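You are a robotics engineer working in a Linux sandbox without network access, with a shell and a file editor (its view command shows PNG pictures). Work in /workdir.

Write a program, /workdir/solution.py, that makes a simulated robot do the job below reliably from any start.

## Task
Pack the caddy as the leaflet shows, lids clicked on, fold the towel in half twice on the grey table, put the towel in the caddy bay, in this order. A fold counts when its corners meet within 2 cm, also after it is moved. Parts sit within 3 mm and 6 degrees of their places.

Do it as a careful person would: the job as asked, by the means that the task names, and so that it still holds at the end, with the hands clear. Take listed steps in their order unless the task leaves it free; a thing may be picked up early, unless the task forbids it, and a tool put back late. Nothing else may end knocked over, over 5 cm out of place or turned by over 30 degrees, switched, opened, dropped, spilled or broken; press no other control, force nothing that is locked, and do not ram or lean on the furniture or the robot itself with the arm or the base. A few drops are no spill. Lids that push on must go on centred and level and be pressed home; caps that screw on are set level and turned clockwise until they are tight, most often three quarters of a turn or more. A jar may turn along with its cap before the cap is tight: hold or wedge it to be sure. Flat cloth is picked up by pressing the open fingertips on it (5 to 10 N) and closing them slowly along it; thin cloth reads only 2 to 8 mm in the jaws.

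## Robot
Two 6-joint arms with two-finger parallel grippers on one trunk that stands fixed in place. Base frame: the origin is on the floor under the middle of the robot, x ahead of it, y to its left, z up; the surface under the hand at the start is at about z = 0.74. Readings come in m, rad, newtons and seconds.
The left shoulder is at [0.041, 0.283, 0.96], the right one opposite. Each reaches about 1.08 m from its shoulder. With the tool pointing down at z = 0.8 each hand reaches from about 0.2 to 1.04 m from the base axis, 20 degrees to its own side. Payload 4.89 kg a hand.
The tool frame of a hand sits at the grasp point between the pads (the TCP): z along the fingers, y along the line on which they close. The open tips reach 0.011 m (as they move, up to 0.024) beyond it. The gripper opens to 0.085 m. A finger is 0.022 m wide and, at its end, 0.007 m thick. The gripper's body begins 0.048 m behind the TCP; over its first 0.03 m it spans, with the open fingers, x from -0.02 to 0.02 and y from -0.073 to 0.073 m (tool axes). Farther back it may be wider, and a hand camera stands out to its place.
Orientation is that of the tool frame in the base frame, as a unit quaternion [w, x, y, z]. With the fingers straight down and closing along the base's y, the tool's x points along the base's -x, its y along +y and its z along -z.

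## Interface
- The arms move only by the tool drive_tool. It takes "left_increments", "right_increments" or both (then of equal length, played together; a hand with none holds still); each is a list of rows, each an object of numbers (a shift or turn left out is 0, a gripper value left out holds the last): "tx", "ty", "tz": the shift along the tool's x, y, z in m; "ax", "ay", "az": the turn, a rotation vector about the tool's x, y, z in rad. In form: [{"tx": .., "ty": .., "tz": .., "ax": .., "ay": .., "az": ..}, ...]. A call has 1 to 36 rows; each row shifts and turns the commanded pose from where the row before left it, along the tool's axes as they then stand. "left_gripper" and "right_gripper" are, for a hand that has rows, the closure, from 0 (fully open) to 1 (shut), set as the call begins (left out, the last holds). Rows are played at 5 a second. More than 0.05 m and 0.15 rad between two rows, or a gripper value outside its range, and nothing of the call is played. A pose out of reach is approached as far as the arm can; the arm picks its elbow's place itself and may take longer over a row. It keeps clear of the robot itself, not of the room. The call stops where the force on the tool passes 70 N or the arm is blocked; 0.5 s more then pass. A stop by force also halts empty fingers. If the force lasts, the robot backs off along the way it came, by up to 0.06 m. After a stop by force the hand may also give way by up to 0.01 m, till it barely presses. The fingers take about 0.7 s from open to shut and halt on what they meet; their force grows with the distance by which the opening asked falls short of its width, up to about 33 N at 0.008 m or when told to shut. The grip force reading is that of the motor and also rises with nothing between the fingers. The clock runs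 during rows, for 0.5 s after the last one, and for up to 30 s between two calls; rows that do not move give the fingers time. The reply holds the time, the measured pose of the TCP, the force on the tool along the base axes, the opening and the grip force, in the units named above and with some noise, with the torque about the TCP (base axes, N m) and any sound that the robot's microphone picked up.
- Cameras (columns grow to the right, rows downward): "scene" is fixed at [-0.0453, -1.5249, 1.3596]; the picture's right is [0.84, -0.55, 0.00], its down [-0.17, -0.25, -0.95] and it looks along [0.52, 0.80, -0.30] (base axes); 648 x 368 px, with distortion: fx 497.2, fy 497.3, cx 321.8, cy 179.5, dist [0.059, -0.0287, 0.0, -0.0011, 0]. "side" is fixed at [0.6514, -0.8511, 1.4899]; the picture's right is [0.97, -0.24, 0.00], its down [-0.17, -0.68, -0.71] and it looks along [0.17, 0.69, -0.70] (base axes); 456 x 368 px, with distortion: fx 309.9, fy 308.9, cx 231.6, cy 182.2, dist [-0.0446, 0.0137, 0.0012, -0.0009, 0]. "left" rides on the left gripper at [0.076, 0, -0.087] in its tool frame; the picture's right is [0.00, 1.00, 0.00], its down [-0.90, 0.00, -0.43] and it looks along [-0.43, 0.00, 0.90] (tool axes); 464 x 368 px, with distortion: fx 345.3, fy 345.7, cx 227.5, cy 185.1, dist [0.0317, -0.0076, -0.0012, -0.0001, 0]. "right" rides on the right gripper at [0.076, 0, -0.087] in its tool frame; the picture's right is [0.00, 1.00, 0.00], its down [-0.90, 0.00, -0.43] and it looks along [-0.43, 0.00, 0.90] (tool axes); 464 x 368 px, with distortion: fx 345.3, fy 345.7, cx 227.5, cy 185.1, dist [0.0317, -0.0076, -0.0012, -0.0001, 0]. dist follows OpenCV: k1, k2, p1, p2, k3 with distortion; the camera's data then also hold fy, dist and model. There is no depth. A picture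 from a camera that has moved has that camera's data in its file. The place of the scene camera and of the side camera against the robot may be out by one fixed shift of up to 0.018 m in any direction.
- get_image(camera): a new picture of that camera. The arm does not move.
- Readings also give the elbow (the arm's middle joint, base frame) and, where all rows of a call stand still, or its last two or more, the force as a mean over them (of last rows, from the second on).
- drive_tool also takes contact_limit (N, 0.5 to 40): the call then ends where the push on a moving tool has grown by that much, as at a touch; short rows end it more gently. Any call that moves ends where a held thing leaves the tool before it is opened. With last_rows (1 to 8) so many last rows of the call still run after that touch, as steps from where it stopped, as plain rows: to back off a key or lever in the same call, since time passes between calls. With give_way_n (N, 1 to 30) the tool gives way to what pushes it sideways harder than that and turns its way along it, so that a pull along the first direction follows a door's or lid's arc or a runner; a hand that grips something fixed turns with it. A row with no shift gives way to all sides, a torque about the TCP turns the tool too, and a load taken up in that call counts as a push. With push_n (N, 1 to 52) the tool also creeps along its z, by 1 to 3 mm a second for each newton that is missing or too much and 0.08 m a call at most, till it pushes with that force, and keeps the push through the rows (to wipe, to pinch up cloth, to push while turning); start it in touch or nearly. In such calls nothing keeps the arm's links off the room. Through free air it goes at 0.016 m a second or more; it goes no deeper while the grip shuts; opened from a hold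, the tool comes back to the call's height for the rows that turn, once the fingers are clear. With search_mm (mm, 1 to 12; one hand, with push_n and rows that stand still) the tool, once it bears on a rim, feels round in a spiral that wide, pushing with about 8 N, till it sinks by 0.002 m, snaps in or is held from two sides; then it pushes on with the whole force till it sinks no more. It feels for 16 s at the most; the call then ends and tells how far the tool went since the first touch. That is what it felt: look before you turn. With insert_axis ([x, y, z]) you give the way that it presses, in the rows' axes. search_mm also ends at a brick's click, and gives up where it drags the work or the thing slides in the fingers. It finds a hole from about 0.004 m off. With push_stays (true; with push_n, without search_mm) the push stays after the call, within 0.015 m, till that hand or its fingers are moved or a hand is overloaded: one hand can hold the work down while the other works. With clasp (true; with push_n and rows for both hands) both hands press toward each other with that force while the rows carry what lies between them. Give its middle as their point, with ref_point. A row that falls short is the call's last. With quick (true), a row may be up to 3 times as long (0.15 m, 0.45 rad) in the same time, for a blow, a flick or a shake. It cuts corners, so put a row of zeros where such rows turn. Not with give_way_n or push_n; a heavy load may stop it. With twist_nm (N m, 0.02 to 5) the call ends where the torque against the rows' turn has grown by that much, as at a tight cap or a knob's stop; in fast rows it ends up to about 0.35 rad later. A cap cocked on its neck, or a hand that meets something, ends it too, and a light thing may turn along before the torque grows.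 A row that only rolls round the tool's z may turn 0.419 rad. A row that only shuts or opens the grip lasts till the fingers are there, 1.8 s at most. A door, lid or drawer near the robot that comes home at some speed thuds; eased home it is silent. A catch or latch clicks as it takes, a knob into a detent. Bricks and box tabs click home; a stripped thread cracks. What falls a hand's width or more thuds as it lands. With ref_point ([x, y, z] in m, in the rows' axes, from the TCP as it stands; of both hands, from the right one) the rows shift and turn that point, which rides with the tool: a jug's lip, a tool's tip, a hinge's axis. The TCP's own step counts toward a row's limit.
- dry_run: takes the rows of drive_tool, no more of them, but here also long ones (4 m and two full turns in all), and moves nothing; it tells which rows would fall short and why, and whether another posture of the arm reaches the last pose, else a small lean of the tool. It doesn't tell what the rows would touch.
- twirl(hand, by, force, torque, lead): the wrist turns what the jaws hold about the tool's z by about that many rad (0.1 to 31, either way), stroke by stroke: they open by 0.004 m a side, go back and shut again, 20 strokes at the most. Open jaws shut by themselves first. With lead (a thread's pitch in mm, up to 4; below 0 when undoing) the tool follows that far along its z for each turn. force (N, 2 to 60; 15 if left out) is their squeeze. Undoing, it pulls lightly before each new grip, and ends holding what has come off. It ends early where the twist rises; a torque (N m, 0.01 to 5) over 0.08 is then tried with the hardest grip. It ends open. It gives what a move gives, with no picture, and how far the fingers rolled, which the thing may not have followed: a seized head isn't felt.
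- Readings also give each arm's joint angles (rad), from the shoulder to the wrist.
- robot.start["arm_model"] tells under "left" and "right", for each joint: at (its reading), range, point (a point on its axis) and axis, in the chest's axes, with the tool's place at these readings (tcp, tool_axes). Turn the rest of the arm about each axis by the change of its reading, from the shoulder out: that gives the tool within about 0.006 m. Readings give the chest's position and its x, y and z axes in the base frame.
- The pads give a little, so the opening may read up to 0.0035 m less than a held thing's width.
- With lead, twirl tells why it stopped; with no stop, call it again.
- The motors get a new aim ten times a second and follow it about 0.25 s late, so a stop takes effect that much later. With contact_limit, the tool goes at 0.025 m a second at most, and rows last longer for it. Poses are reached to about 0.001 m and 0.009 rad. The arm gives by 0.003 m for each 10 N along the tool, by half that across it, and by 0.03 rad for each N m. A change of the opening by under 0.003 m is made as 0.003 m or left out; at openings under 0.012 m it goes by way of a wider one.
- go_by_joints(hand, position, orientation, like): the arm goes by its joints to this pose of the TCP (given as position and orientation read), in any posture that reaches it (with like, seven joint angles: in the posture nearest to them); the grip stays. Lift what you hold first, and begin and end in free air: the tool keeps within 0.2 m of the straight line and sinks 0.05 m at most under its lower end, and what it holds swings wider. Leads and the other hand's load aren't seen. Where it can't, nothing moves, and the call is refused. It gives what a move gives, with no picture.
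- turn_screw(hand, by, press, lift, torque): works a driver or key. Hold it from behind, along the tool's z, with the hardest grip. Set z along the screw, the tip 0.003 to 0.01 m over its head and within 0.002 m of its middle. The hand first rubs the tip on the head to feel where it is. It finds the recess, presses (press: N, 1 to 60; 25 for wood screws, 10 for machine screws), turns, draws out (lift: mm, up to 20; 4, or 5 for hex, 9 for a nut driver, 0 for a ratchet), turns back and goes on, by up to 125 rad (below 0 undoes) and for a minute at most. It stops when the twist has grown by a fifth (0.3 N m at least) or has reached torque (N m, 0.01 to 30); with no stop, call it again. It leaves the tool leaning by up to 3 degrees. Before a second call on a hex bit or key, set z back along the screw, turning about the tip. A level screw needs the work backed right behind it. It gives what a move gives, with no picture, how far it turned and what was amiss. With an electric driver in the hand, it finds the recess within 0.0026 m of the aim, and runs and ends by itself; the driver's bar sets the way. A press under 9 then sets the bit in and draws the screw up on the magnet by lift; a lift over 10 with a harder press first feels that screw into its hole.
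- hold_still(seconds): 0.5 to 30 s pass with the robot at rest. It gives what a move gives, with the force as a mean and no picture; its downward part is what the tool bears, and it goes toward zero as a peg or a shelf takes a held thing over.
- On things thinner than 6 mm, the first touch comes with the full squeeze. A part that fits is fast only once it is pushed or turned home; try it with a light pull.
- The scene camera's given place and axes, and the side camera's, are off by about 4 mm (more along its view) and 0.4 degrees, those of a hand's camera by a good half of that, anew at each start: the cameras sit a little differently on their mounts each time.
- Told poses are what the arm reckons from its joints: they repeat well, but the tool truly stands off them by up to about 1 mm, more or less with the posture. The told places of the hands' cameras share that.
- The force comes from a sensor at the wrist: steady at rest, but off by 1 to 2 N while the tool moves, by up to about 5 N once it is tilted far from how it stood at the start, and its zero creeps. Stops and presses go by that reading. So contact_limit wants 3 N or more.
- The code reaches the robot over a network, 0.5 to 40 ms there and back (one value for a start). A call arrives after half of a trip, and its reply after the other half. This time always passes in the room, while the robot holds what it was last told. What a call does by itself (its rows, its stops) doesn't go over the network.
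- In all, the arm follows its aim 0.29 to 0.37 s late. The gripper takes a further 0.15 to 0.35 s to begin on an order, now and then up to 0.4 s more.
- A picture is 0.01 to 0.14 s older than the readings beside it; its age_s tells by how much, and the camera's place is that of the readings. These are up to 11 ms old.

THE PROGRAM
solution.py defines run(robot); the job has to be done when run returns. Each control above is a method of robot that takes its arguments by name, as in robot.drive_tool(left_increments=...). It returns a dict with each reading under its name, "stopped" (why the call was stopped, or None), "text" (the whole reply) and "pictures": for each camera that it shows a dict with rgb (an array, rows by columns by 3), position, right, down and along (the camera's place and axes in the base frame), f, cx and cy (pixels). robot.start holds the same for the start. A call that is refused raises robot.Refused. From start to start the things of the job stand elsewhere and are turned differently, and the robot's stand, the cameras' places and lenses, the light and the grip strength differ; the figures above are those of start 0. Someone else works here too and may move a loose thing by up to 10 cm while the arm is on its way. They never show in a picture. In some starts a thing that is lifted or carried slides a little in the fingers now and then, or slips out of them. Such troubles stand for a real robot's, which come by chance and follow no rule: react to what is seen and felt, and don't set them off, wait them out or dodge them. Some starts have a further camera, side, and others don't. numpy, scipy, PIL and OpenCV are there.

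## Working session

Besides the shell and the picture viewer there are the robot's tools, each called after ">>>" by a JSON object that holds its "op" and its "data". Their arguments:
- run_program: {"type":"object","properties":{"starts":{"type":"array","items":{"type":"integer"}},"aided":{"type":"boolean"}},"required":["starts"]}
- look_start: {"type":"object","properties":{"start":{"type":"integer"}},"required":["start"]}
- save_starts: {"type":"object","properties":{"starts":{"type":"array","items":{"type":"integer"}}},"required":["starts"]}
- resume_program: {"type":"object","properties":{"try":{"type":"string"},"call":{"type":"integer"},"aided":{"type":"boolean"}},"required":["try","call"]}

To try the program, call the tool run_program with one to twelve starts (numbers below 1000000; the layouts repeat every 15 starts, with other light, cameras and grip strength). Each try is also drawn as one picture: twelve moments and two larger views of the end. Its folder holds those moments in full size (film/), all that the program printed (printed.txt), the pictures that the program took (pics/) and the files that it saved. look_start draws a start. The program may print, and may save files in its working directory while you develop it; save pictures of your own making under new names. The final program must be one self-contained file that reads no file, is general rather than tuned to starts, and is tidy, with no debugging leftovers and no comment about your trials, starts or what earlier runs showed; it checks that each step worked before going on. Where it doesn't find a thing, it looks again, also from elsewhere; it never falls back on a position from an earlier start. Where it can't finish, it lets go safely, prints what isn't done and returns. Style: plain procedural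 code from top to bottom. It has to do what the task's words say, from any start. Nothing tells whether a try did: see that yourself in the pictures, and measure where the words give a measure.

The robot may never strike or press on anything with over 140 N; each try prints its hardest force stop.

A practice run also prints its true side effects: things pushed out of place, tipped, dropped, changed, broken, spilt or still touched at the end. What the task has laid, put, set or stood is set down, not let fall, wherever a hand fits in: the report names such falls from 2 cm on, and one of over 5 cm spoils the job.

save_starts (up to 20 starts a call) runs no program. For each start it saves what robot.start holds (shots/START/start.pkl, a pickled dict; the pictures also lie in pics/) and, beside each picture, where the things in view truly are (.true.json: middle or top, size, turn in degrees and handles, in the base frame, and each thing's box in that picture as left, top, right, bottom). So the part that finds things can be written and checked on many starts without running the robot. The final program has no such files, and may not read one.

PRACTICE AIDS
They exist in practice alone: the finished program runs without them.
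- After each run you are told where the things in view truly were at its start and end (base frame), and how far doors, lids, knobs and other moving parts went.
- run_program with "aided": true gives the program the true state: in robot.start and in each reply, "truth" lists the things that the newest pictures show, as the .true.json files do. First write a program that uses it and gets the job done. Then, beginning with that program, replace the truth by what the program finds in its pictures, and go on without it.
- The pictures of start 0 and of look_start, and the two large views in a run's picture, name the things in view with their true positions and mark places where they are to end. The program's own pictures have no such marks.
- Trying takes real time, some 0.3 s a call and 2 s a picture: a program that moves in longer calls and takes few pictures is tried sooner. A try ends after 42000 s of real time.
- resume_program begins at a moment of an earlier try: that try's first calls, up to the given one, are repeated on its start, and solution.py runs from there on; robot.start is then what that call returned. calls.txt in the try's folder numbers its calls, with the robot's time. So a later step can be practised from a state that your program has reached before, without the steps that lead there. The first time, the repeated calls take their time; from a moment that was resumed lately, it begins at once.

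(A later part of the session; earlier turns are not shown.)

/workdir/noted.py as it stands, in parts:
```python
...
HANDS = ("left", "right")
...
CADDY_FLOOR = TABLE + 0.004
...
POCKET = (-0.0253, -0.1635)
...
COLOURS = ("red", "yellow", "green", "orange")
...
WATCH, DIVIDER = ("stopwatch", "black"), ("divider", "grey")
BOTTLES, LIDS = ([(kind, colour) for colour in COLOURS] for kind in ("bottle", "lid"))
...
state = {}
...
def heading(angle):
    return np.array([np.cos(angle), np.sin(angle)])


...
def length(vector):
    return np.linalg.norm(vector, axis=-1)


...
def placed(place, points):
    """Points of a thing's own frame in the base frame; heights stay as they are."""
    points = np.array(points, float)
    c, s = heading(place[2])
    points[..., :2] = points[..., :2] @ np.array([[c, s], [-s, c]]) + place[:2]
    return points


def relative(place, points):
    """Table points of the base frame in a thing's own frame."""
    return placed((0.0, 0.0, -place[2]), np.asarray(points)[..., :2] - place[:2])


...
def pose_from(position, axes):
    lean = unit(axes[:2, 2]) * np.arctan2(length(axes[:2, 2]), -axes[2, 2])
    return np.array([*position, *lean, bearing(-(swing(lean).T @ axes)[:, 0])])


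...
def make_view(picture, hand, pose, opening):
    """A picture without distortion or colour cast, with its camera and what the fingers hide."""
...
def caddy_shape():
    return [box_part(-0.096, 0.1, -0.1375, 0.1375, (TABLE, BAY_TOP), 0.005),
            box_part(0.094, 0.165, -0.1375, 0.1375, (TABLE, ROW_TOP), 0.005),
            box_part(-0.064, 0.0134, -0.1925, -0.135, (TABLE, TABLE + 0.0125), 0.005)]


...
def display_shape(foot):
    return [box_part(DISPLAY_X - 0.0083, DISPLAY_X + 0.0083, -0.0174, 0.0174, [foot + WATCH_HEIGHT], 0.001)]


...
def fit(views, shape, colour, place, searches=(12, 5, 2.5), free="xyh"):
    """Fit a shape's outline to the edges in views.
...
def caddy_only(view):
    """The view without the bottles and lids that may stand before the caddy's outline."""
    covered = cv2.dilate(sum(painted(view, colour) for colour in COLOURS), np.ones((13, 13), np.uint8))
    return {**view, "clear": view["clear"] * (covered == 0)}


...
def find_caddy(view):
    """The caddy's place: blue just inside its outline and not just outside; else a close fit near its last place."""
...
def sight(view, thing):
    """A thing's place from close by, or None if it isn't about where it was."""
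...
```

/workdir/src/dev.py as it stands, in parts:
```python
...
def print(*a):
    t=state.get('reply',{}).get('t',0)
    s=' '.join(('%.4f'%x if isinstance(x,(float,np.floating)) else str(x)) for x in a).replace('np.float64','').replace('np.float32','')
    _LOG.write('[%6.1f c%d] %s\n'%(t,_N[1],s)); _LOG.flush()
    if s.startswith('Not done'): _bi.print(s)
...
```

```bash
cd /workdir && sed -n 120,213p src/d_pack.py; sed -n 1,56p src/c_vision.py; sed -n 100,232p src/c_vision.py; cat src/z_run.py; cat build.sh
```

```text
def travel(hand, goal, height=0.96, **options):
    """Take an empty hand to a pose by way of a height at which it clears everything."""
    here = pose_of(hand)
    ways = [within_reach(hand, at_height(pose, height)) for pose in (here, goal) if pose[2] < height - 0.005]
    move(hand, *ways, goal, **options)


def overview_pose(hand):
    return pose_at((0.62, 0.30, 1.2), -35 * DEGREE, 5 * DEGREE) if hand == "left" else pose_at((0.7, -0.4, 1.2))


# ---------------------------------------------------------------- taking stock

def lookouts():
    """Poses from which the right hand's camera sees the table, part by part."""
    return [pose_at((x, y, z), yaw * DEGREE, tilt * DEGREE) for x, y, z, yaw, tilt in (
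        (0.70, -0.45, 1.2, 0, 0), (0.74, -0.16, 1.18, 0, 10), (0.72, -0.66, 1.18, 0, 5), (0.84, -0.3, 1.1, 20, 10),
        (0.66, -0.08, 1.15, 35, 10), (0.92, -0.45, 1.05, -90, 0), (0.92, -0.45, 1.05, 90, 0),
        (0.6, -0.35, 1.25, 0, -10))]


def view_from(pose):
    travel("right", within_reach("right", pose), rest=2, opening=FULL_OPENING)
    return look("right")


def search_for(name, finder, first=()):
    """Look from one pose after another until the finder makes out its thing."""
    for pose in [*first, *lookouts()]:
        found = finder(view_from(pose))
        if found is not None:
            return found
    raise Trouble(f"can't find the {name}")


def above_caddy(yaw=0.0):
    middle = placed(state["caddy"], (0.04, -0.01))
    return pose_at((*(middle - 0.04 * heading(yaw)), 1.1), yaw)


def calibrate():
    """See the caddy from three sides and from close by, and learn from it how the right camera sits."""
    views = []
    for pose in (above_caddy(np.pi / 2), above_caddy(), above_caddy(-np.pi / 2),
                 pose_at((*placed(state["caddy"], (0.1, 0.0)), 0.97), -np.pi / 2),
                 pose_at((*placed(state["caddy"], (0.1, 0.0)), 0.97), state["caddy"][2])):
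        move("right", pose, rest=2)
        views.append(look("right"))
    place, _, share = fit(views, caddy_shape(), "blue", state["caddy"], (12, 6, 3, 2), "xyhm")
    if share < 0.6:
        state["mount"]["right"] = np.zeros(6)
        raise Trouble("the views of the caddy don't agree")
    state["caddy"] = place
    state["edge"] = np.mean([find_table_edge(view) for view in (views[0], views[2])])


def track_caddy(view):
    """Make sure, as far as a view shows it, that the caddy stands where it was; a good view measures it anew."""
    view = caddy_only(view)
    view["clear"] = view["clear"] * (cv2.GaussianBlur(view["grey"], (0, 0), 3) > 30)
    shown = len(outline(view, caddy_shape(), state["caddy"])[0])
    place, _, share = fit([view], caddy_shape(), "blue", state["caddy"], (8, 4, 2.5))
    note("track", place - state["caddy"], shown, share)
    if shown > 30 and share < 0.25:
        raise Trouble("the caddy isn't where it was seen")
    if shown > 45 and share > 0.75:
        state["caddy"] = place


def refind_caddy():
    state["caddy"] = search_for("caddy", find_caddy, [above_caddy()])


def locate(things):
    """Look over the table until the things are seen, noting all that lies about; gives those that were."""
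    views, seen = [look("left")], set()
    towel = find_towel(views[0], 0.025)
    if towel is not None:
        state["towel"] = towel
    for pose in lookouts()[1:]:
        views = [view_from(pose), *views[-2:]]
        for thing in [*BOTTLES, *LIDS, WATCH]:
            if thing not in state["stowed"] | seen and thing not in state["fallen"]:
                place = find_watch(views[0]) if thing == WATCH else find_round(views, *thing)
                if place is not None:
                    state["loose"][thing] = place
                    seen.add(thing)
        if seen.issuperset(things) and state["stowed"].union(state["loose"]).issuperset([*BOTTLES, *LIDS, WATCH]):
            break
    return [thing for thing in things if thing in seen]


# ---------------------------------------------------------------- dividers

# ---------------------------------------------------------------- seeing

def make_view(picture, hand, pose, opening):
    """A picture without distortion or colour cast, with its camera and what the fingers hide."""
    lens = np.array([[picture["f"], 0, picture["cx"]], [0, picture.get("fy", picture["f"]), picture["cy"]],
                     [0, 0, 1.0]])
    size = picture["rgb"].shape[1::-1]
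    maps = cv2.initUndistortRectifyMap(lens, np.array(picture.get("dist", np.zeros(5)), float), None, lens,
                                       size, cv2.CV_32FC1)
    rgb = cv2.remap(picture["rgb"].astype(np.float32), *maps, cv2.INTER_CUBIC, borderMode=cv2.BORDER_REPLICATE)
    view = {"hand": hand, "lens": lens, "size": size, "position": np.array(picture["position"], float),
            "axes": np.array([picture["right"], picture["down"], picture["along"]], float)}
    view["clear"] = np.zeros(size[::-1], np.uint8)
    view["clear"][3:-3, 3:-3] = 1
    for side in (-1, 1):
        finger = [(x * half, side * (opening / 2 + y), tip_reach(opening) + z) for x in (-1, 1)
                  for half, y, z in ((0.013, -0.002, 0.001), (0.013, 0.009, 0.001), (0.014, 0.021, -0.025),
                                     (0.018, 0.062 - opening / 3, -0.06), (0.013, -0.003, -0.06))]
        corners = project(view, pose[:3] + np.array(finger) @ tool_axes(pose).T)
        cv2.fillConvexPoly(view["clear"], cv2.convexHull(corners.astype(np.int32)), 0)
    if hand not in state["white"]:
        pixels = cv2.blur(rgb, (5, 5))[view["clear"] > 0]
        top = pixels.max(1)
        grey = np.median(pixels[(pixels.min(1) > 0.78 * top) & (top > 50) & (top < 235)], axis=0)
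        state["white"][hand] = (grey / grey.mean()).astype(np.float32)
    view["rgb"] = np.maximum(rgb, 0) / state["white"][hand]
    view["grey"] = view["rgb"].mean(2)
    view["hsv"] = cv2.cvtColor(cv2.GaussianBlur(view["rgb"], (0, 0), 0.8), cv2.COLOR_RGB2HSV)
    return view


def look(hand):
    picture = state["robot"].get_image(camera=hand)["pictures"][hand]
    return make_view(picture, hand, pose_of(hand), float(reading(hand, "opening")))


def camera(view):
    """Position and axes of the view's camera, put right by what is known of its mount."""
    mount = state["mount"][view["hand"]]
    return view["position"] + mount[:3] @ view["axes"], Rotation.from_rotvec(mount[3:]).as_matrix() @ view["axes"]


def project(view, points):
    position, axes = camera(view)
    seen = (np.asarray(points, float) - position) @ (view["lens"] @ axes).T
    return seen[..., :2] / np.maximum(seen[..., 2:], 0.01)


def on_level(view, pixels, z):
    """Where the lines of sight through pixels meet the level plane at height z."""
    position, axes = camera(view)
    pixels = np.asarray(pixels, float)
    sight = np.concatenate([pixels, np.ones_like(pixels[..., :1])], -1) @ np.linalg.inv(view["lens"] @ axes).T
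    return (position + sight * (z - position[2]) / np.minimum(sight[..., 2:], -1e-6))[..., :2]



# A shape is a list of convex parts; each part is given by the closed loops that span it.

def loop(corners, spacing):
    corners = np.array(corners, float)
    return np.concatenate([np.linspace(a, b, max(1, int(length(b - a) / spacing)), endpoint=False)
                           for a, b in zip(corners, np.roll(corners, -1, 0))])


def box_part(x0, x1, y0, y1, heights, spacing):
    return [loop([(x0, y0, z), (x1, y0, z), (x1, y1, z), (x0, y1, z)], spacing) for z in heights]


def round_shape(profile):
    angles = np.arange(60) * np.pi / 30
    rings = [np.c_[radius * heading(angles).T, np.full(60, z)] for radius, z in profile]
    return [[a, b] for a, b in zip(rings, rings[1:])]


def caddy_shape():
    return [box_part(-0.096, 0.1, -0.1375, 0.1375, (TABLE, BAY_TOP), 0.005),
            box_part(0.094, 0.165, -0.1375, 0.1375, (TABLE, ROW_TOP), 0.005),
            box_part(-0.064, 0.0134, -0.1925, -0.135, (TABLE, TABLE + 0.0125), 0.005)]


def bottle_shape(foot):
    profile = [(0.028, z) for z in np.arange(0.003, 0.065, 0.01)]
    profile += [(0.027, 0.072), (0.025, 0.087), (0.027, 0.102), (0.028, 0.112), (NECK / 2, 0.124),
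                (NECK / 2, 0.132), (NECK / 2, BOTTLE_HEIGHT)]
    return round_shape([(radius, foot + z) for radius, z in profile])


def lid_shape(foot):
    return round_shape([(LID_WIDTH / 2, foot), (LID_WIDTH / 2, foot + LID_HEIGHT - 0.001)])


def display_shape(foot):
    return [box_part(DISPLAY_X - 0.0083, DISPLAY_X + 0.0083, -0.0174, 0.0174, [foot + WATCH_HEIGHT], 0.001)]


def divider_shape(foot):
    """The bright upper edge of a divider: its top and the two bevels."""
    edge = [(-0.0315, 0.056), (-0.0157, DIVIDER_HEIGHT), (0.0157, DIVIDER_HEIGHT), (0.0315, 0.056)]
    return [[loop([(x0, -0.0015, foot + z0), (x1, -0.0015, foot + z1), (x1, 0.0015, foot + z1),
                   (x0, 0.0015, foot + z0)], 0.0007)] for (x0, z0), (x1, z1) in zip(edge, edge[1:])]


def outline(view, shape, place):
    """The points of a shape on its outline in a view, and the outward direction there."""
    fine = 3
    filled = np.zeros((view["size"][1] * fine, view["size"][0] * fine), np.uint8)
    points, ahead = [], []
    for part in shape:
        corners = (project(view, placed(place, np.concatenate(part))) + 0.5) * fine - 0.5
        cv2.fillConvexPoly(filled, cv2.convexHull(np.round(corners * 16).astype(np.int32)), 1, shift=4)
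        for ring in part:
            points.append((ring + np.roll(ring, -1, 0)) / 2)
            ahead.append(np.roll(ring, -1, 0))
    points, ahead = np.concatenate(points), np.concatenate(ahead)
    pixels = project(view, placed(place, points))
    normals = unit(project(view, placed(place, ahead)) - pixels)[:, ::-1] * [1, -1]
    outer, inner = (sample(filled, (pixels + way * 0.7 * normals + 0.5) * fine - 0.5) > 0.5 for way in (1, -1))
    normals[outer] *= -1
    keep = (outer != inner) & (sample(view["clear"], pixels) > 0.99)
    return points[keep], pixels[keep], normals[keep]


def find_edges(view, colour, pixels, normals, search):
    """How far out along each normal the thing ends, in pixels; not a number where that isn't seen.

    The thing is known by its colour or by being "light" or "dark" against what is around it.
    """
    steps = np.arange(-search - 2, search + 2.01, 0.5)
    lines = pixels[:, None] + steps[:, None] * normals[:, None]
    image = tint(view, colour) if colour in PAINT else view["grey"] * (1 if colour == "light" else -1)
    profile = sample(cv2.GaussianBlur(image, (0, 0), 0.7), lines)
    fall = (profile[:, :-2] - profile[:, 2:]) * (sample(view["clear"], lines)[:, 1:-1] > 0.99)
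    if colour in PAINT:
        inside, outside = (sample(painted(view, colour, way < 0 and colour in COLOURS),
                                  lines[:, 1:-1] + way * 2.5 * normals[:, None]) for way in (-1, 1))
        allowed = (inside > 0.5) & (outside < 0.5)
    else:
        allowed = np.ones(fall.shape, bool)
    allowed[:, :2] = allowed[:, -2:] = False
    rows = np.arange(len(pixels))
    best = np.clip(np.argmax(fall * allowed, 1), 1, fall.shape[1] - 2)
    before, peak, after = (fall[rows, best + k] for k in (-1, 0, 1))
    offsets = steps[best + 1] + 0.25 * (after - before) / np.maximum(2 * peak - before - after, 1e-6)
    good = allowed[rows, best] & (peak >= np.maximum(before, after)) & (peak > (1.5 if colour in PAINT else 3.0))
    return np.where(good, offsets - 0.3 * (colour in PAINT), np.nan)


def fit(views, shape, colour, place, searches=(12, 5, 2.5), free="xyh"):
    """Fit a shape's outline to the edges in views.

    What may change: x, y, the heading (h), the height (z) and the mount of the views' camera (m).
    Gives the place, the change of height and the share of the outline that lies on an edge.
    """
    hand = views[0]["hand"]
    values = np.array([*place, 0.0, *state["mount"][hand]])
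    chosen = np.array([name in free for name in "xyhzmmmmmm"])
    expected = np.array([0.05, 0.05, 0.3, 0.02, 0.003, 0.003, 0.003, 0.006, 0.006, 0.006])
    centre = np.array([*place, 0.0, *np.zeros(6)])
    share = 0.0

    def misses(trial, marks):
        values[chosen] = trial
        state["mount"][hand] = values[4:].copy()
        return np.concatenate([((project(view, placed(values, points + [0, 0, values[3]])) - edges) * normals).sum(1)
                               for view, points, edges, normals in marks] + [((values - centre) / expected)[chosen]])

    for search in searches:
        marks, total = [], 0
        lifted = [[ring + [0, 0, values[3]] for ring in part] for part in shape]
        for view in views:
            points, pixels, normals = outline(view, lifted, values)
            if len(points) < 10:
                continue
            offsets = find_edges(view, colour, pixels, normals, search)
            seen = ~np.isnan(offsets)
            total += len(points)
            marks.append((view, points[seen] - [0, 0, values[3]], (pixels + offsets[:, None] * normals)[seen],
                          normals[seen]))
        if sum(len(mark[1]) for mark in marks) < 12:
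            return values[:3], values[3], 0.0
        best = least_squares(misses, values[chosen], args=(marks,), loss="cauchy", f_scale=search / 4,
                             x_scale=expected[chosen], max_nfev=25).x
        share = np.sum(np.abs(misses(best, marks)[:-chosen.sum()]) < 1.5) / total
    return values[:3], values[3], share


# ---------------------------------------------------------------- finding the things



# ---------------------------------------------------------------- the job

def stand_clear():
    move_hands({hand: [over(hand, 0.3)] for hand in HANDS}, step=0.02)


def run(robot):
    state.clear()
    state.update(robot=robot, reply=robot.start, heard="", white={}, mount={hand: np.zeros(6) for hand in HANDS},
                 racked=[], failed=[], filled=[], fallen={}, loose={}, stowed=set(), mouth={}, towel=[], held=None,
                 pinching=set())
    steps = [(take_stock, "finding the caddy and reading the leaflet"), (pack_dividers, "putting in the dividers"),
             (pack_bottles, "putting in the bottles"), (pack_lids, "clicking the lids on"),
             (pack_watch, "putting in the stopwatch"), (fold_and_stow, "folding the towel and laying it in the bay")]
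    try:
        while steps:
            steps[0][0]()
            steps.pop(0)
    except Trouble as trouble:
        print("Stopped:", trouble)
        print("Not done:", "; ".join(name for _, name in steps))
        for step in (let_go, lay_off, stand_clear):
            with suppress(Trouble):
                step()
#!/bin/bash
cd /workdir
cat src/a_head.py src/b_motion.py src/c_vision.py src/d_pack.py src/d2_rescue.py src/d3_steps.py src/e_towel.py src/z_run.py > noted.py
grep -vE '^\s*(note|peek)\(' noted.py > final.py
cat noted.py src/dev.py $@ > solution.py
python3 -m py_compile solution.py final.py
```

```bash
cd /workdir && cat ev46.py | head -16; cat ev33.py | head -16; cat runs/048_start170/pics/391_right.json; for s in 168 169 170 171 172 173 174 175 176 177 178 179; do echo $s; cat runs/048_start$s/printed.txt; done; cat fake.py | head -60
```

```text
import numpy as np
D={156:([[.872,-.259],[.868,-.326],[.863,-.395]],[.704,-.479],[[.874,-.226],[.869,-.291],[.865,-.36],[.86,-.428]],[[0.789,-0.425,0.767],[0.794,-0.426,0.747],[0.793,-0.423,0.754],[0.79,-0.426,0.76]]),
157:([[.866,-.291],[.865,-.36],[.866,-.427]],[.712,-.524],[[.864,-.257],[.866,-.327],[.866,-.395],[.866,-.461]],[[0.793,-0.467,0.757],[0.793,-0.456,0.752],[0.793,-0.461,0.747],[0.796,-0.47,0.763]]),
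158:([[.857,-.332],[.852,-.4],[.848,-.468]],[.686,-.554],[[.86,-.3],[.854,-.366],[.849,-.435],[.846,-.502]],[[0.78,-0.497,0.747],[0.774,-0.498,0.764],[0.769,-0.498,0.759],[0.773,-0.497,0.753]]),
159:([[.842,-.426],[.843,-.494],[.844,-.563]],[.691,-.661],[[.841,-.392],[.844,-.46],[.843,-.528],[.845,-.596]],[[0.769,-0.602,0.758],[0.775,-0.598,0.753],[0.78,-0.597,0.747],[0.775,-0.606,0.765]]),
160:([[.86,-.274],[.858,-.342],[.856,-.41]],[.7,-.5],[[.861,-.239],[.859,-.308],[.857,-.376],[.855,-.444]],[[0.784,-0.454,0.758],[0.785,-0.448,0.752],[0.788,-0.448,0.747],[0.784,-0.452,0.767]]),
161:([[.868,-.232],[.87,-.3],[.873,-.368]],[.723,-.467],[[.867,-.199],[.869,-.265],[.871,-.333],[.873,-.402]],[[0.8,-0.411,0.758],[0.805,-0.409,0.75],[0.811,-0.404,0.747],[0.805,-0.407,0.765]]),
162:([[.843,-.289],[.85,-.356],[.859,-.424]],[.716,-.537],[[.839,-.255],[.846,-.322],[.853,-.39],[.861,-.457]],[[0.789,-0.468,0.759],[0.798,-0.469,0.753],[0.799,-0.467,0.747],[0.795,-0.465,0.763]]),
163:([[.861,-.382],[.862,-.45],[.862,-.518]],[.71,-.614],[[.862,-.347],[.861,-.417],[.863,-.483],[.863,-.553]],[[0.791,-0.559,0.757],[0.796,-0.55,0.753],[0.796,-0.552,0.747],[0.793,-0.56,0.766]]),
165:([[.864,-.319],[.857,-.386],[.849,-.454]],[.686,-.531],[[.868,-.285],[.862,-.353],[.853,-.422],[.846,-.489]],[[0.78,-0.484,0.76],[0.775,-0.483,0.753],[0.778,-0.48,0.747],[0.778,-0.482,0.766]]),
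166:([[.863,-.358],[.858,-.425],[.853,-.493]],[.691,-.577],[[.865,-.324],[.859,-.39],[.854,-.458],[.851,-.527]],[[0.785,-0.52,0.76],[0.776,-0.526,0.752],[0.781,-0.528,0.747],[0.777,-0.524,0.767]]),
167:([[.868,-.343],[.864,-.41],[.859,-.479]],[.699,-.563],[[.871,-.309],[.867,-.376],[.861,-.444],[.856,-.511]],[[0.783,-0.517,0.759],[0.786,-0.514,0.753],[0.791,-0.509,0.747],[0.783,-0.512,0.767]])}
for s,(dv,w,b,c) in D.items():
    dv,w,b,c=map(np.array,(dv,w,b,c))
    v=dv[0]-dv[2]; v/=np.linalg.norm(v); u=np.array([v[1],-v[0]]); m=dv.mean(0)
    be=[np.linalg.norm(b[k]-m-(1.5-k)*.068*v)*1000 for k in range(4)]
import numpy as np
D={144:([.714,-.498],[[.842,-.429],[.843,-.496],[.844,-.564]],[.69,-.663],[[.842,-.395],[.842,-.463],[.845,-.53],[.844,-.598]],[[0.772,-0.61,0.759],[0.771,-0.606,0.753],[0.774,-0.603,0.747],[0.774,-0.608,0.767]]),
145:([.73,-.34],[[.861,-.276],[.858,-.344],[.856,-.412]],[.701,-.503],[[.86,-.241],[.859,-.311],[.857,-.378],[.856,-.446]],[[0.783,-0.455,0.758],[0.783,-0.443,0.752],[0.784,-0.446,0.747],[0.782,-0.447,0.775]]),
146:([.737,-.308],[[.863,-.235],[.865,-.302],[.868,-.371]],[.717,-.473],[[.861,-.201],[.865,-.269],[.867,-.337],[.869,-.405]],[[0.797,-0.407,0.77],[0.799,-0.408,0.747],[0.796,-0.413,0.752],[0.797,-0.406,0.761]]),
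147:([.72,-.371],[[.84,-.288],[.847,-.356],[.856,-.423]],[.714,-.537],[[.835,-.255],[.844,-.322],[.852,-.388],[.858,-.456]],[[0.788,-0.475,0.759],[0.792,-0.468,0.754],[0.793,-0.468,0.747],[0.788,-0.462,0.775]]),
148:([.731,-.451],[[.858,-.38],[.859,-.448],[.862,-.516]],[.709,-.614],[[.857,-.345],[.859,-.414],[.859,-.482],[.862,-.549]],[[0.796,-0.55,0.747],[0.792,-0.551,0.771],[0.794,-0.556,0.758],[0.794,-0.551,0.753]]),
149:([.719,-.31],[[.846,-.238],[.848,-.306],[.85,-.374]],[.699,-.474],[[.844,-.205],[.847,-.272],[.849,-.34],[.851,-.408]],[[0.79,-0.404,0.753],[0.787,-0.411,0.756],[0.787,-0.411,0.762],[0.788,-0.417,0.751]]),
150:([.73,-.371],[[.865,-.317],[.857,-.385],[.85,-.453]],[.685,-.53],[[.868,-.283],[.862,-.351],[.854,-.418],[.846,-.486]],[[0.769,-0.488,0.758],[0.772,-0.485,0.753],[0.775,-0.481,0.747],[0.773,-0.482,0.774]]),
151:([.729,-.416],[[.863,-.358],[.858,-.426],[.852,-.494]],[.69,-.576],[[.865,-.324],[.861,-.392],[.854,-.458],[.85,-.528]],[[0.778,-0.522,0.759],[0.78,-0.519,0.752],[0.782,-0.524,0.747],[0.777,-0.52,0.774]]),
153:([.735,-.447],[[.861,-.374],[.864,-.441],[.866,-.509]],[.716,-.611],[[.86,-.338],[.861,-.408],[.865,-.475],[.867,-.544]],[[0.798,-0.554,0.76],[0.798,-0.547,0.753],[0.8,-0.546,0.747],[0.796,-0.546,0.776]]),
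154:([.735,-.448],[[.863,-.38],[.864,-.448],[.863,-.516]],[.711,-.612],[[.863,-.345],[.863,-.413],[.863,-.481],[.864,-.55]],[[0.788,-0.557,0.761],[0.792,-0.553,0.756],[0.793,-0.555,0.747],[0.79,-0.547,0.776]]),
155:([.74,-.31],[[.869,-.242],[.869,-.31],[.869,-.378]],[.713,-.474],[[.869,-.208],[.87,-.276],[.869,-.343],[.868,-.413]],[[0.797,-0.408,0.768],[0.801,-0.412,0.747],[0.793,-0.415,0.752],[0.79,-0.412,0.761]])}
for s,(bay,dv,w,b,c) in D.items():
    bay,dv,w,b,c=map(np.array,(bay,dv,w,b,c))
    v=dv[0]-dv[2]; v/=np.linalg.norm(v); u=np.array([v[1],-v[0]]); m=dv.mean(0)
    be=[np.linalg.norm(b[k]-m-(1.5-k)*.068*v)*1000 for k in range(4)]
{"position": [0.6633, -0.3198, 1.1866], "right": [-0.0048, 1.0, -0.0022], "down": [0.903, 0.0052, 0.4296], "along": [0.4296, 0.0001, -0.903], "f": 345.3, "cx": 227.5, "cy": 185.1, "fy": 345.7, "dist": [0.0317, -0.0076, -0.0012, -0.0001, 0], "model": "radial", "age_s": 0.022}168
Trying again: the black stopwatch slipped out of the fingers
169
Trying again: the grey divider slipped out of the fingers
Trying again: the orange bottle slipped out of the fingers
170
Trying again: the towel's corners don't meet
171
172
173
174
175
176
177
178
Trying again: the stopwatch doesn't lie right in its pocket
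Trying again: missed the black stopwatch
Trying again: the stopwatch doesn't go into its pocket
179
Trying again: the grey divider slipped out of the fingers
Trying again: the orange bottle slipped out of the fingers
Trying again: the red lid slipped out of the fingers
Trying again: the red lid isn't where it was seen
# kinematic stand-in: catches coding errors and reach problems offline (no physics, no real pictures)
import json,sys,time,pickle
import numpy as np
src=open('/workdir/noted.py').read()
exec(src); np.set_printoptions(precision=3,suppress=True,linewidth=200)
note=lambda *a:None
LOG=[]
class Fake:
    Refused=KeyError
    def __init__(s):
        s.p={'left':np.array([.58,.21,1.06]),'right':np.array([.68,-.38,1.04])}; s.R={h:POINTING_DOWN.copy() for h in HANDS}; s.o={h:.085 for h in HANDS}; s.t=0; s.start=s.rep()
    def rep(s):
        r={'text':'heard: snap','stopped':None,'t':s.t}
        for h in HANDS:
            x,y,z,w=Rotation.from_matrix(s.R[h]).as_quat(); r.update({h+'_position':s.p[h].copy(),h+'_orientation':[w,x,y,z],h+'_opening':s.o[h],h+'_force':[0,0,0]})
        return r
    def drive_tool(s,**k):
        n=0
        for h in HANDS:
            if h+'_gripper' in k:
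                s.o[h]=.085*(1-k[h+'_gripper'])
                if len(k[h+'_increments'])==1 and s.o[h]<.06 and round(s.o[h]+.008,4) in (NECK,BOTTLE_WIDTH,LID_WIDTH,WATCH_LENGTH,WATCH_WIDTH): s.o[h]+=.008
                if s.o[h]<.002: s.o[h]=.009 if sys._getframe(4).f_code.co_name=="stow_towel" else .0058
            rows=k.get(h+'_increments',[]); n=max(n,len(rows))
            for r in rows:
                d=np.array([r.get(a,0) for a in('tx','ty','tz')]); a=np.array([r.get(a,0) for a in('ax','ay','az')])
                assert length(d)<=.05 and length(a)<=.15,(d,a)
                s.p[h]=s.p[h]+s.R[h]@d; s.R[h]=s.R[h]@Rotation.from_rotvec(a).as_matrix()
                state['reply']=s.rep(); pose=pose_of(h); LOG.append((h,pose,state['held'] and state['held']['thing']))
                if spare_reach(h,pose)<0: print('  out of reach',h,pose,spare_reach(h,pose),sys._getframe(4).f_code.co_name)
        s.t+=n*.2+.5
        return s.rep()
def layout(s):
    T=json.load(open(f'/workdir/shots/{s}/pics/000_scene.true.json'))['things']; g=lambda n:[x for x in T if x['name']==n]
    b=g('caddy bay')[0]; robot=Fake(); state.clear()
    state.update(robot=robot,reply=robot.start,heard='',held=None,mouth={},order=list(COLOURS),caddy=np.array([*b['top'][:2],np.radians(b['yaw']+90)]),rack=np.array([*g('caddy divider')[1]['centre'][:2],0]),stowed=set(),loose={},racked=[],filled=[-.068,0,.068],fallen={},edge=.595)
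    state.update(failed=[],leaflet=np.array([state['rack'][0]+.085,state['rack'][1]-.075,0]))
    tw=g('towel')[0]; cs=np.array(tw['corners'])[:,:2]; state['towel']=np.concatenate([np.linspace(a,b,8) for a,b in zip(cs,np.roll(cs,1,0))]); state['tw']=tw; state['bay0']=np.array(b['top'][:2])
    for k,n in(('bottle','sports bottle'),('lid','bottle lid')):
        for c,x in zip(COLOURS,g(n)): state['loose'][k,c]=np.array([*x['centre'][:2],0])
    w=g('black stopwatch')[0]; state['loose'][WATCH]=np.array([*w['centre'][:2],wrapped(np.radians(w['yaw']+90))])
```

```bash
cd /workdir && cat > rep.py <<'EOF'
import json,sys,time,pickle,glob,os,re
import numpy as np
exec(open('/workdir/noted.py').read()); np.set_printoptions(precision=1,suppress=True,linewidth=200)
note=lambda *a:None
def load(f):
    j=json.load(open(f[:-4]+'.json')); j['rgb']=cv2.imread(f)[:,:,::-1].copy()
    A=np.array([j['right'],j['down'],j['along']]); C=np.array([[0,1,0],[-.9027,0,-.4303],[-.4303,0,.9027]])
    R=A.T@C; U,_,V=np.linalg.svd(R); R=U@V
    pose=pose_from(np.array(j['position'])-R@(0.076,0,-0.087),R)
    return j,pose
def view(f,op=0.085):
    j,pose=load(f); v=make_view(j,'right' if 'right' in f else 'left',pose,op); v['pose']=pose; return v
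def begin(run,s):
    state.clear()
    state.update(heard="", white={}, mount={hand: np.zeros(6) for hand in HANDS},racked=[], failed=[], filled=[], fallen={}, loose={}, stowed=set(), mouth={}, towel=[], held=None,pinching=set(),edge=.595,order=list(COLOURS))
    fs=sorted(glob.glob(f'runs/{run}_start{s}/pics/*_right.png'),key=lambda f:int(os.path.basename(f).split('_')[0]))[1:]
    state['caddy']=find_caddy(view(fs[0]))
    place,_,share=fit([view(f) for f in fs[1:6]],caddy_shape(),'blue',state['caddy'],(12,6,3,2),'xyhm')
    state['caddy']=place
    return fs
def truths():
    out={}
    for run,f in (('033','ev33.py'),('046','ev46.py'),('048','ev48.py')):
        g={}; exec(open(f).read().split('for s,')[0],g)
        for s,d in g['D'].items(): out[run,s]=[np.array(x) for x in d[-4:]]
    return out
EOF
cat > t_wo.py <<'EOF'
exec(open('rep.py').read())
from multiprocessing import Pool
T=truths()
def one(key):
    run,s=key; dv,w,b,c=T[key]
    fs=begin(run,s); c0=state['caddy'].copy()
    state['stowed']=set(BOTTLES+LIDS); state['filled']=[-.068,0,.068]
    # pictures near pocket
    P=[load(f)[1] for f in fs]
    pk=placed(c0,POCKET)
    ks=[k for k,p in enumerate(P) if length(p[:2]-pk)<.03 and p[2]<.86]
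    k=ks[-1]
    v1,v2=view(fs[k],.078),view(fs[k+1])
    state['loose'][WATCH]=np.array([*pk,c0[2]])
    state['caddy']=fit([caddy_only(v2)],caddy_shape(),'blue',c0,(24,12,6,3,2.5))[0]
    pocket=np.array([*placed(state['caddy'],POCKET),state['caddy'][2]]); state['loose'][WATCH]=pocket
    pl=sight(v1,WATCH)
    p2,_,sh=fit([v2],display_shape(CADDY_FLOOR),'light',pocket,(6,4,2.5))
    # end picture
    ve=view(fs[-1]); ce=fit([caddy_only(ve)],caddy_shape(),'blue',state['caddy'],(12,6,3,2.5))
    pe=np.array([*placed(ce[0],POCKET),ce[0][2]]); p3,_,sh3=fit([ve],display_shape(CADDY_FLOOR),'light',pe,(6,4,2.5))
    v=dv[0]-dv[2]; v/=np.linalg.norm(v); u=np.array([v[1],-v[0]]); m=dv.mean(0)
    e=w-(m+(-.0253-.1286)*u-.1635*v)
    yaw=ce[0][2]; u2,v2_=heading(yaw),heading(yaw+np.pi/2); e2=w-(m+(-.0253-.1286)*u2-.1635*v2_)
    return f"{run} {s} close {relative(pocket,pl)*1000} {np.degrees(pl[2]-pocket[2]):5.1f}  above {relative(pocket,p2)*1000} {sh:.2f} end {relative(pe,p3)*1000} {sh3:.2f} | truth(div yaw) {np.array([e@u,e@v])*1000} truth(cam yaw) {np.array([e2@u2,e2@v2_])*1000} {np.linalg.norm(e2)*1000:.1f} | caddy moved since {(ce[0]-state['caddy'])*[1000,1000,57.3]}"
def safe(k):
    try: return one(k)
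    except Exception as e: return f'{k} {e!r}'
with Pool(8) as p:
    for r in p.map(safe,list(T)): print(r)
EOF
nproc; time python3 t_wo.py
```

```text
2
('033', 144) KeyError('leaflet')
('033', 145) KeyError('leaflet')
('033', 146) KeyError('leaflet')
('033', 147) KeyError('leaflet')
('033', 148) KeyError('leaflet')
('033', 149) KeyError('leaflet')
('033', 150) KeyError('leaflet')
('033', 151) KeyError('leaflet')
('033', 153) KeyError('leaflet')
('033', 154) KeyError('leaflet')
('033', 155) KeyError('leaflet')
('046', 156) KeyError('leaflet')
('046', 157) KeyError('leaflet')
('046', 158) KeyError('leaflet')
('046', 159) KeyError('leaflet')
('046', 160) KeyError('leaflet')
('046', 161) KeyError('leaflet')
('046', 162) KeyError('leaflet')
('046', 163) TypeError('Value after * must be an iterable, not NoneType')
('046', 165) KeyError('leaflet')
('046', 166) KeyError('leaflet')
('046', 167) KeyError('leaflet')
('048', 168) KeyError('leaflet')
('048', 169) KeyError('leaflet')
('048', 170) KeyError('leaflet')
('048', 171) KeyError('leaflet')
('048', 172) KeyError('leaflet')
('048', 173) KeyError('leaflet')
('048', 174) KeyError('leaflet')
('048', 175) KeyError('leaflet')
('048', 176) KeyError('leaflet')
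('048', 177) KeyError('leaflet')
('048', 178) KeyError('leaflet')
('048', 179) KeyError('leaflet')
real	0m25.924s
user	0m42.847s
sys	0m2.953s
```

```bash
cd /workdir && sed -i "s/    state\['caddy'\]=place$/    state['caddy']=place; state['leaflet']=np.array([1.3,-.4,0])/" rep.py && sed -i 's/Pool(8)/Pool(2)/' t_wo.py && time OMP_NUM_THREADS=1 python3 t_wo.py
```

```text
033 144 close [-0.4 -0.6]   0.0  above [-0.  -2.3] 1.00 end [-0.7 -2. ] 1.00 | truth(div yaw) [-1.6 -0.9] truth(cam yaw) [-1.5 -0.9] 1.8 | caddy moved since [ 0.4  0.7 -0. ]
033 145 close [ 1.2 -0. ]   0.2  above [2.  0.2] 1.00 end [1.4 0.5] 1.00 | truth(div yaw) [ 2.5 -1.2] truth(cam yaw) [1.  0.2] 1.1 | caddy moved since [ 0.5 -0.7  0. ]
033 146 close [-0.9 -1.3]   0.1  above [-0.5 -1.1] 1.00 end [-0.8 -0.7] 1.00 | truth(div yaw) [-0.6 -1.3] truth(cam yaw) [-1.6 -0.3] 1.6 | caddy moved since [-0.5  0.2  0.2]
033 147 close [ 0.7 -1.1]   0.5  above [ 1.1 -0.8] 1.00 end [ 0.6 -0.6] 1.00 | truth(div yaw) [-0.2 -0.8] truth(cam yaw) [-0.4 -0.6] 0.8 | caddy moved since [ 0.3 -0.3 -0. ]
033 148 close [0.2 0.3]   0.2  above [0.7 0. ] 1.00 end [0.2 0.3] 1.00 | truth(div yaw) [-1.6  2. ] truth(cam yaw) [-0.4  0.9] 1.0 | caddy moved since [0.4 0.4 0. ]
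033 149 close [ 0.2 -0.4]  -0.1  above [ 0.7 -0.5] 1.00 end [ 0.1 -0.4] 1.00 | truth(div yaw) [ 0. -0.] truth(cam yaw) [-0.6  0.5] 0.8 | caddy moved since [-0.2 -0.   0.1]
033 150 close [-0.3 -0.6]   0.3  above [-0.7 -0.3] 1.00 end [-1.1 -0.1] 1.00 | truth(div yaw) [-1.5  0.5] truth(cam yaw) [-1.  0.] 1.0 | caddy moved since [ 0.7 -0.3  0. ]
033 151 close [-0.5 -0.1]  -0.4  above [-0.7  1. ] 1.00 end [-1.1  0.8] 1.00 | truth(div yaw) [-1.1  0.5] truth(cam yaw) [-1.2  0.6] 1.4 | caddy moved since [ 0.7 -0.3 -0. ]
033 153 close [ 0.8 -1.7]   0.2  above [-0.1 -0.9] 1.00 end [-0.2 -0.4] 1.00 | truth(div yaw) [ 0.1 -0.6] truth(cam yaw) [ 0.1 -0.7] 0.7 | caddy moved since [ 0.7 -0.6  0. ]
033 154 close [ 2.4 -0.5]  -0.0  above [ 2.3 -0.6] 1.00 end [ 1.8 -0.5] 1.00 | truth(div yaw) [ 1.6 -0.5] truth(cam yaw) [ 1.6 -0.5] 1.6 | caddy moved since [ 0.7 -0.2 -0. ]
033 155 close [-0.7  0.1]   0.6  above [-0.5 -0.5] 1.00 end [-1.1 -0.4] 1.00 | truth(div yaw) [-2.1 -0.5] truth(cam yaw) [-2.1 -0.5] 2.1 | caddy moved since [ 0.8  0.2 -0.1]
046 156 close [1.5 0.2]   0.1  above [1.7 0.8] 1.00 end [1.4 0.6] 1.00 | truth(div yaw) [0.6 0.7] truth(cam yaw) [0.5 0.8] 1.0 | caddy moved since [ 0.2 -0.1  0. ]
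046 157 close [-0.  -0.4]  -0.1  above [ 0.5 -1. ] 1.00 end [ 0.1 -1. ] 1.00 | truth(div yaw) [ 0.2 -1.2] truth(cam yaw) [-0.  -0.9] 0.9 | caddy moved since [ 0.1  0.2 -0. ]
046 158 close [-0.6 -0.6]  -0.2  above [ 0.3 -2.4] 1.00 end [ 0.  -1.9] 1.00 | truth(div yaw) [-1.9 -1.1] truth(cam yaw) [-1.8 -1.2] 2.2 | caddy moved since [0.  0.1 0. ]
046 159 close [ 0.3 -0.1]  -0.4  above [ 0.2 -1. ] 1.00 end [-0.2 -0.8] 1.00 | truth(div yaw) [-0.5 -0.9] truth(cam yaw) [-0.6 -0.8] 1.0 | caddy moved since [ 0.7 -0.6 -0.1]
046 160 close [ 0.6 -0. ]   0.0  above [0.5 0.6] 1.00 end [0.  1.3] 1.00 | truth(div yaw) [0.6 0.9] truth(cam yaw) [0.7 0.8] 1.1 | caddy moved since [ 0.6 -0.4  0. ]
046 161 close [ 2.3 -0.7]   0.4  above [2.3 0.2] 1.00 end [1.6 1. ] 1.00 | truth(div yaw) [0.5 2. ] truth(cam yaw) [1.4 1.2] 1.9 | caddy moved since [ 0.7 -0.2  0.1]
046 162 close [-0.2  0.7]   0.1  above [ 0.1 -0.6] 1.00 end [-0.3 -0.5] 1.00 | truth(div yaw) [-1.1 -0.1] truth(cam yaw) [-0.6 -0.6] 0.8 | caddy moved since [0.3 0.  0. ]
('046', 163) TypeError('Value after * must be an iterable, not NoneType')
046 165 close [-0.4  0.3]  -0.6  above [ 0.8 -0.1] 1.00 end [0.2 0.3] 1.00 | truth(div yaw) [0.3 0.9] truth(cam yaw) [-0.3  1.3] 1.4 | caddy moved since [ 0.2 -0.5  0. ]
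046 166 close [ 0.2 -1.1]   0.8  above [ 0.  -0.7] 1.00 end [-0.4 -0.5] 1.00 | truth(div yaw) [-1.4 -0.1] truth(cam yaw) [-0.9 -0.6] 1.1 | caddy moved since [ 1.   0.1 -0. ]
046 167 close [ 1.2 -1.4]   0.1  above [ 1.3 -0.8] 1.00 end [ 0.9 -0.5] 1.00 | truth(div yaw) [-0.3  0.6] truth(cam yaw) [ 0.6 -0.3] 0.7 | caddy moved since [ 0.7 -0.4 -0. ]
048 168 close [-0.7  0.2]   0.1  above [ 0.1 -0.3] 1.00 end [-0.5  0.3] 1.00 | truth(div yaw) [-0.4  0.1] truth(cam yaw) [-2.2  1.8] 2.9 | caddy moved since [0.1 0.1 0.1]
048 169 close [0.3 0.3]  -0.1  above [ 1.3 -0.3] 1.00 end [ 0.9 -0.3] 1.00 | truth(div yaw) [-0.6 -0. ] truth(cam yaw) [-0.8  0.1] 0.8 | caddy moved since [-0.4  0.5  0. ]
048 170 close [-1.6 -0.7]   0.6  above [-2.6 -1.1] 1.00 end [-2.8 -0.8] 1.00 | truth(div yaw) [-3.4 -1.5] truth(cam yaw) [-3.1 -1.8] 3.6 | caddy moved since [ 0.4 -0.2  0.1]
048 171 close [-0.8  0.1]  -0.1  above [-1.   0.7] 1.00 end [-1.3  0.9] 1.00 | truth(div yaw) [-3.2  2. ] truth(cam yaw) [-2.   0.8] 2.2 | caddy moved since [ 0.1 -0.4  0. ]
048 172 close [0.4 1. ]   0.3  above [1.1 0.4] 1.00 end [0.7 1. ] 1.00 | truth(div yaw) [0.4 0.4] truth(cam yaw) [-0.5  1.2] 1.3 | caddy moved since [-0.3  0.2  0. ]
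048 173 close [ 0.2 -0.3]   0.2  above [ 0.5 -0.9] 1.00 end [ 0.2 -0.5] 1.00 | truth(div yaw) [-2.8  1. ] truth(cam yaw) [-0.8 -0.9] 1.2 | caddy moved since [ 0.4 -0.4 -0. ]
048 174 close [-0.4  0.6]   0.3  above [-0.  -0.7] 1.00 end [-0.6 -0.5] 1.00 | truth(div yaw) [-0.9 -0.2] truth(cam yaw) [-1.1 -0. ] 1.1 | caddy moved since [0.4 0.  0. ]
048 175 close [ 1.1 -1.4]   0.5  above [ 0.9 -0.9] 1.00 end [ 0.5 -0.7] 1.00 | truth(div yaw) [-0.2 -0.6] truth(cam yaw) [ 0.6 -1.3] 1.4 | caddy moved since [0.5 0.2 0.1]
048 176 close [-0.3 -0.9]  -0.0  above [-0.3 -0.6] 1.00 end [-0.9  0.1] 1.00 | truth(div yaw) [-0.6 -0.9] truth(cam yaw) [-0.7 -0.8] 1.1 | caddy moved since [ 0.5 -0.5  0. ]
048 177 close [0.5 0.1]   0.0  above [0.8 0.2] 1.00 end [0.1 0.6] 1.00 | truth(div yaw) [-1.1  1.5] truth(cam yaw) [-0.9  1.3] 1.5 | caddy moved since [-0.  -0.2  0.1]
048 178 close [ 0.2 -1.9]  -0.6  above [-0.3 -0.3] 1.00 end [-0.8 -0.4] 1.00 | truth(div yaw) [-0.7 -0.1] truth(cam yaw) [-0.7 -0.1] 0.7 | caddy moved since [ 0.1 -0.2 -0. ]
048 179 close [-0.3  0.5]   0.3  above [0.4 0.4] 1.00 end [0.1 0.8] 1.00 | truth(div yaw) [-0.   0.3] truth(cam yaw) [-0.6  0.9] 1.1 | caddy moved since [-0.  -0.2  0. ]
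real	0m33.925s
user	0m46.566s
sys	0m1.923s
```

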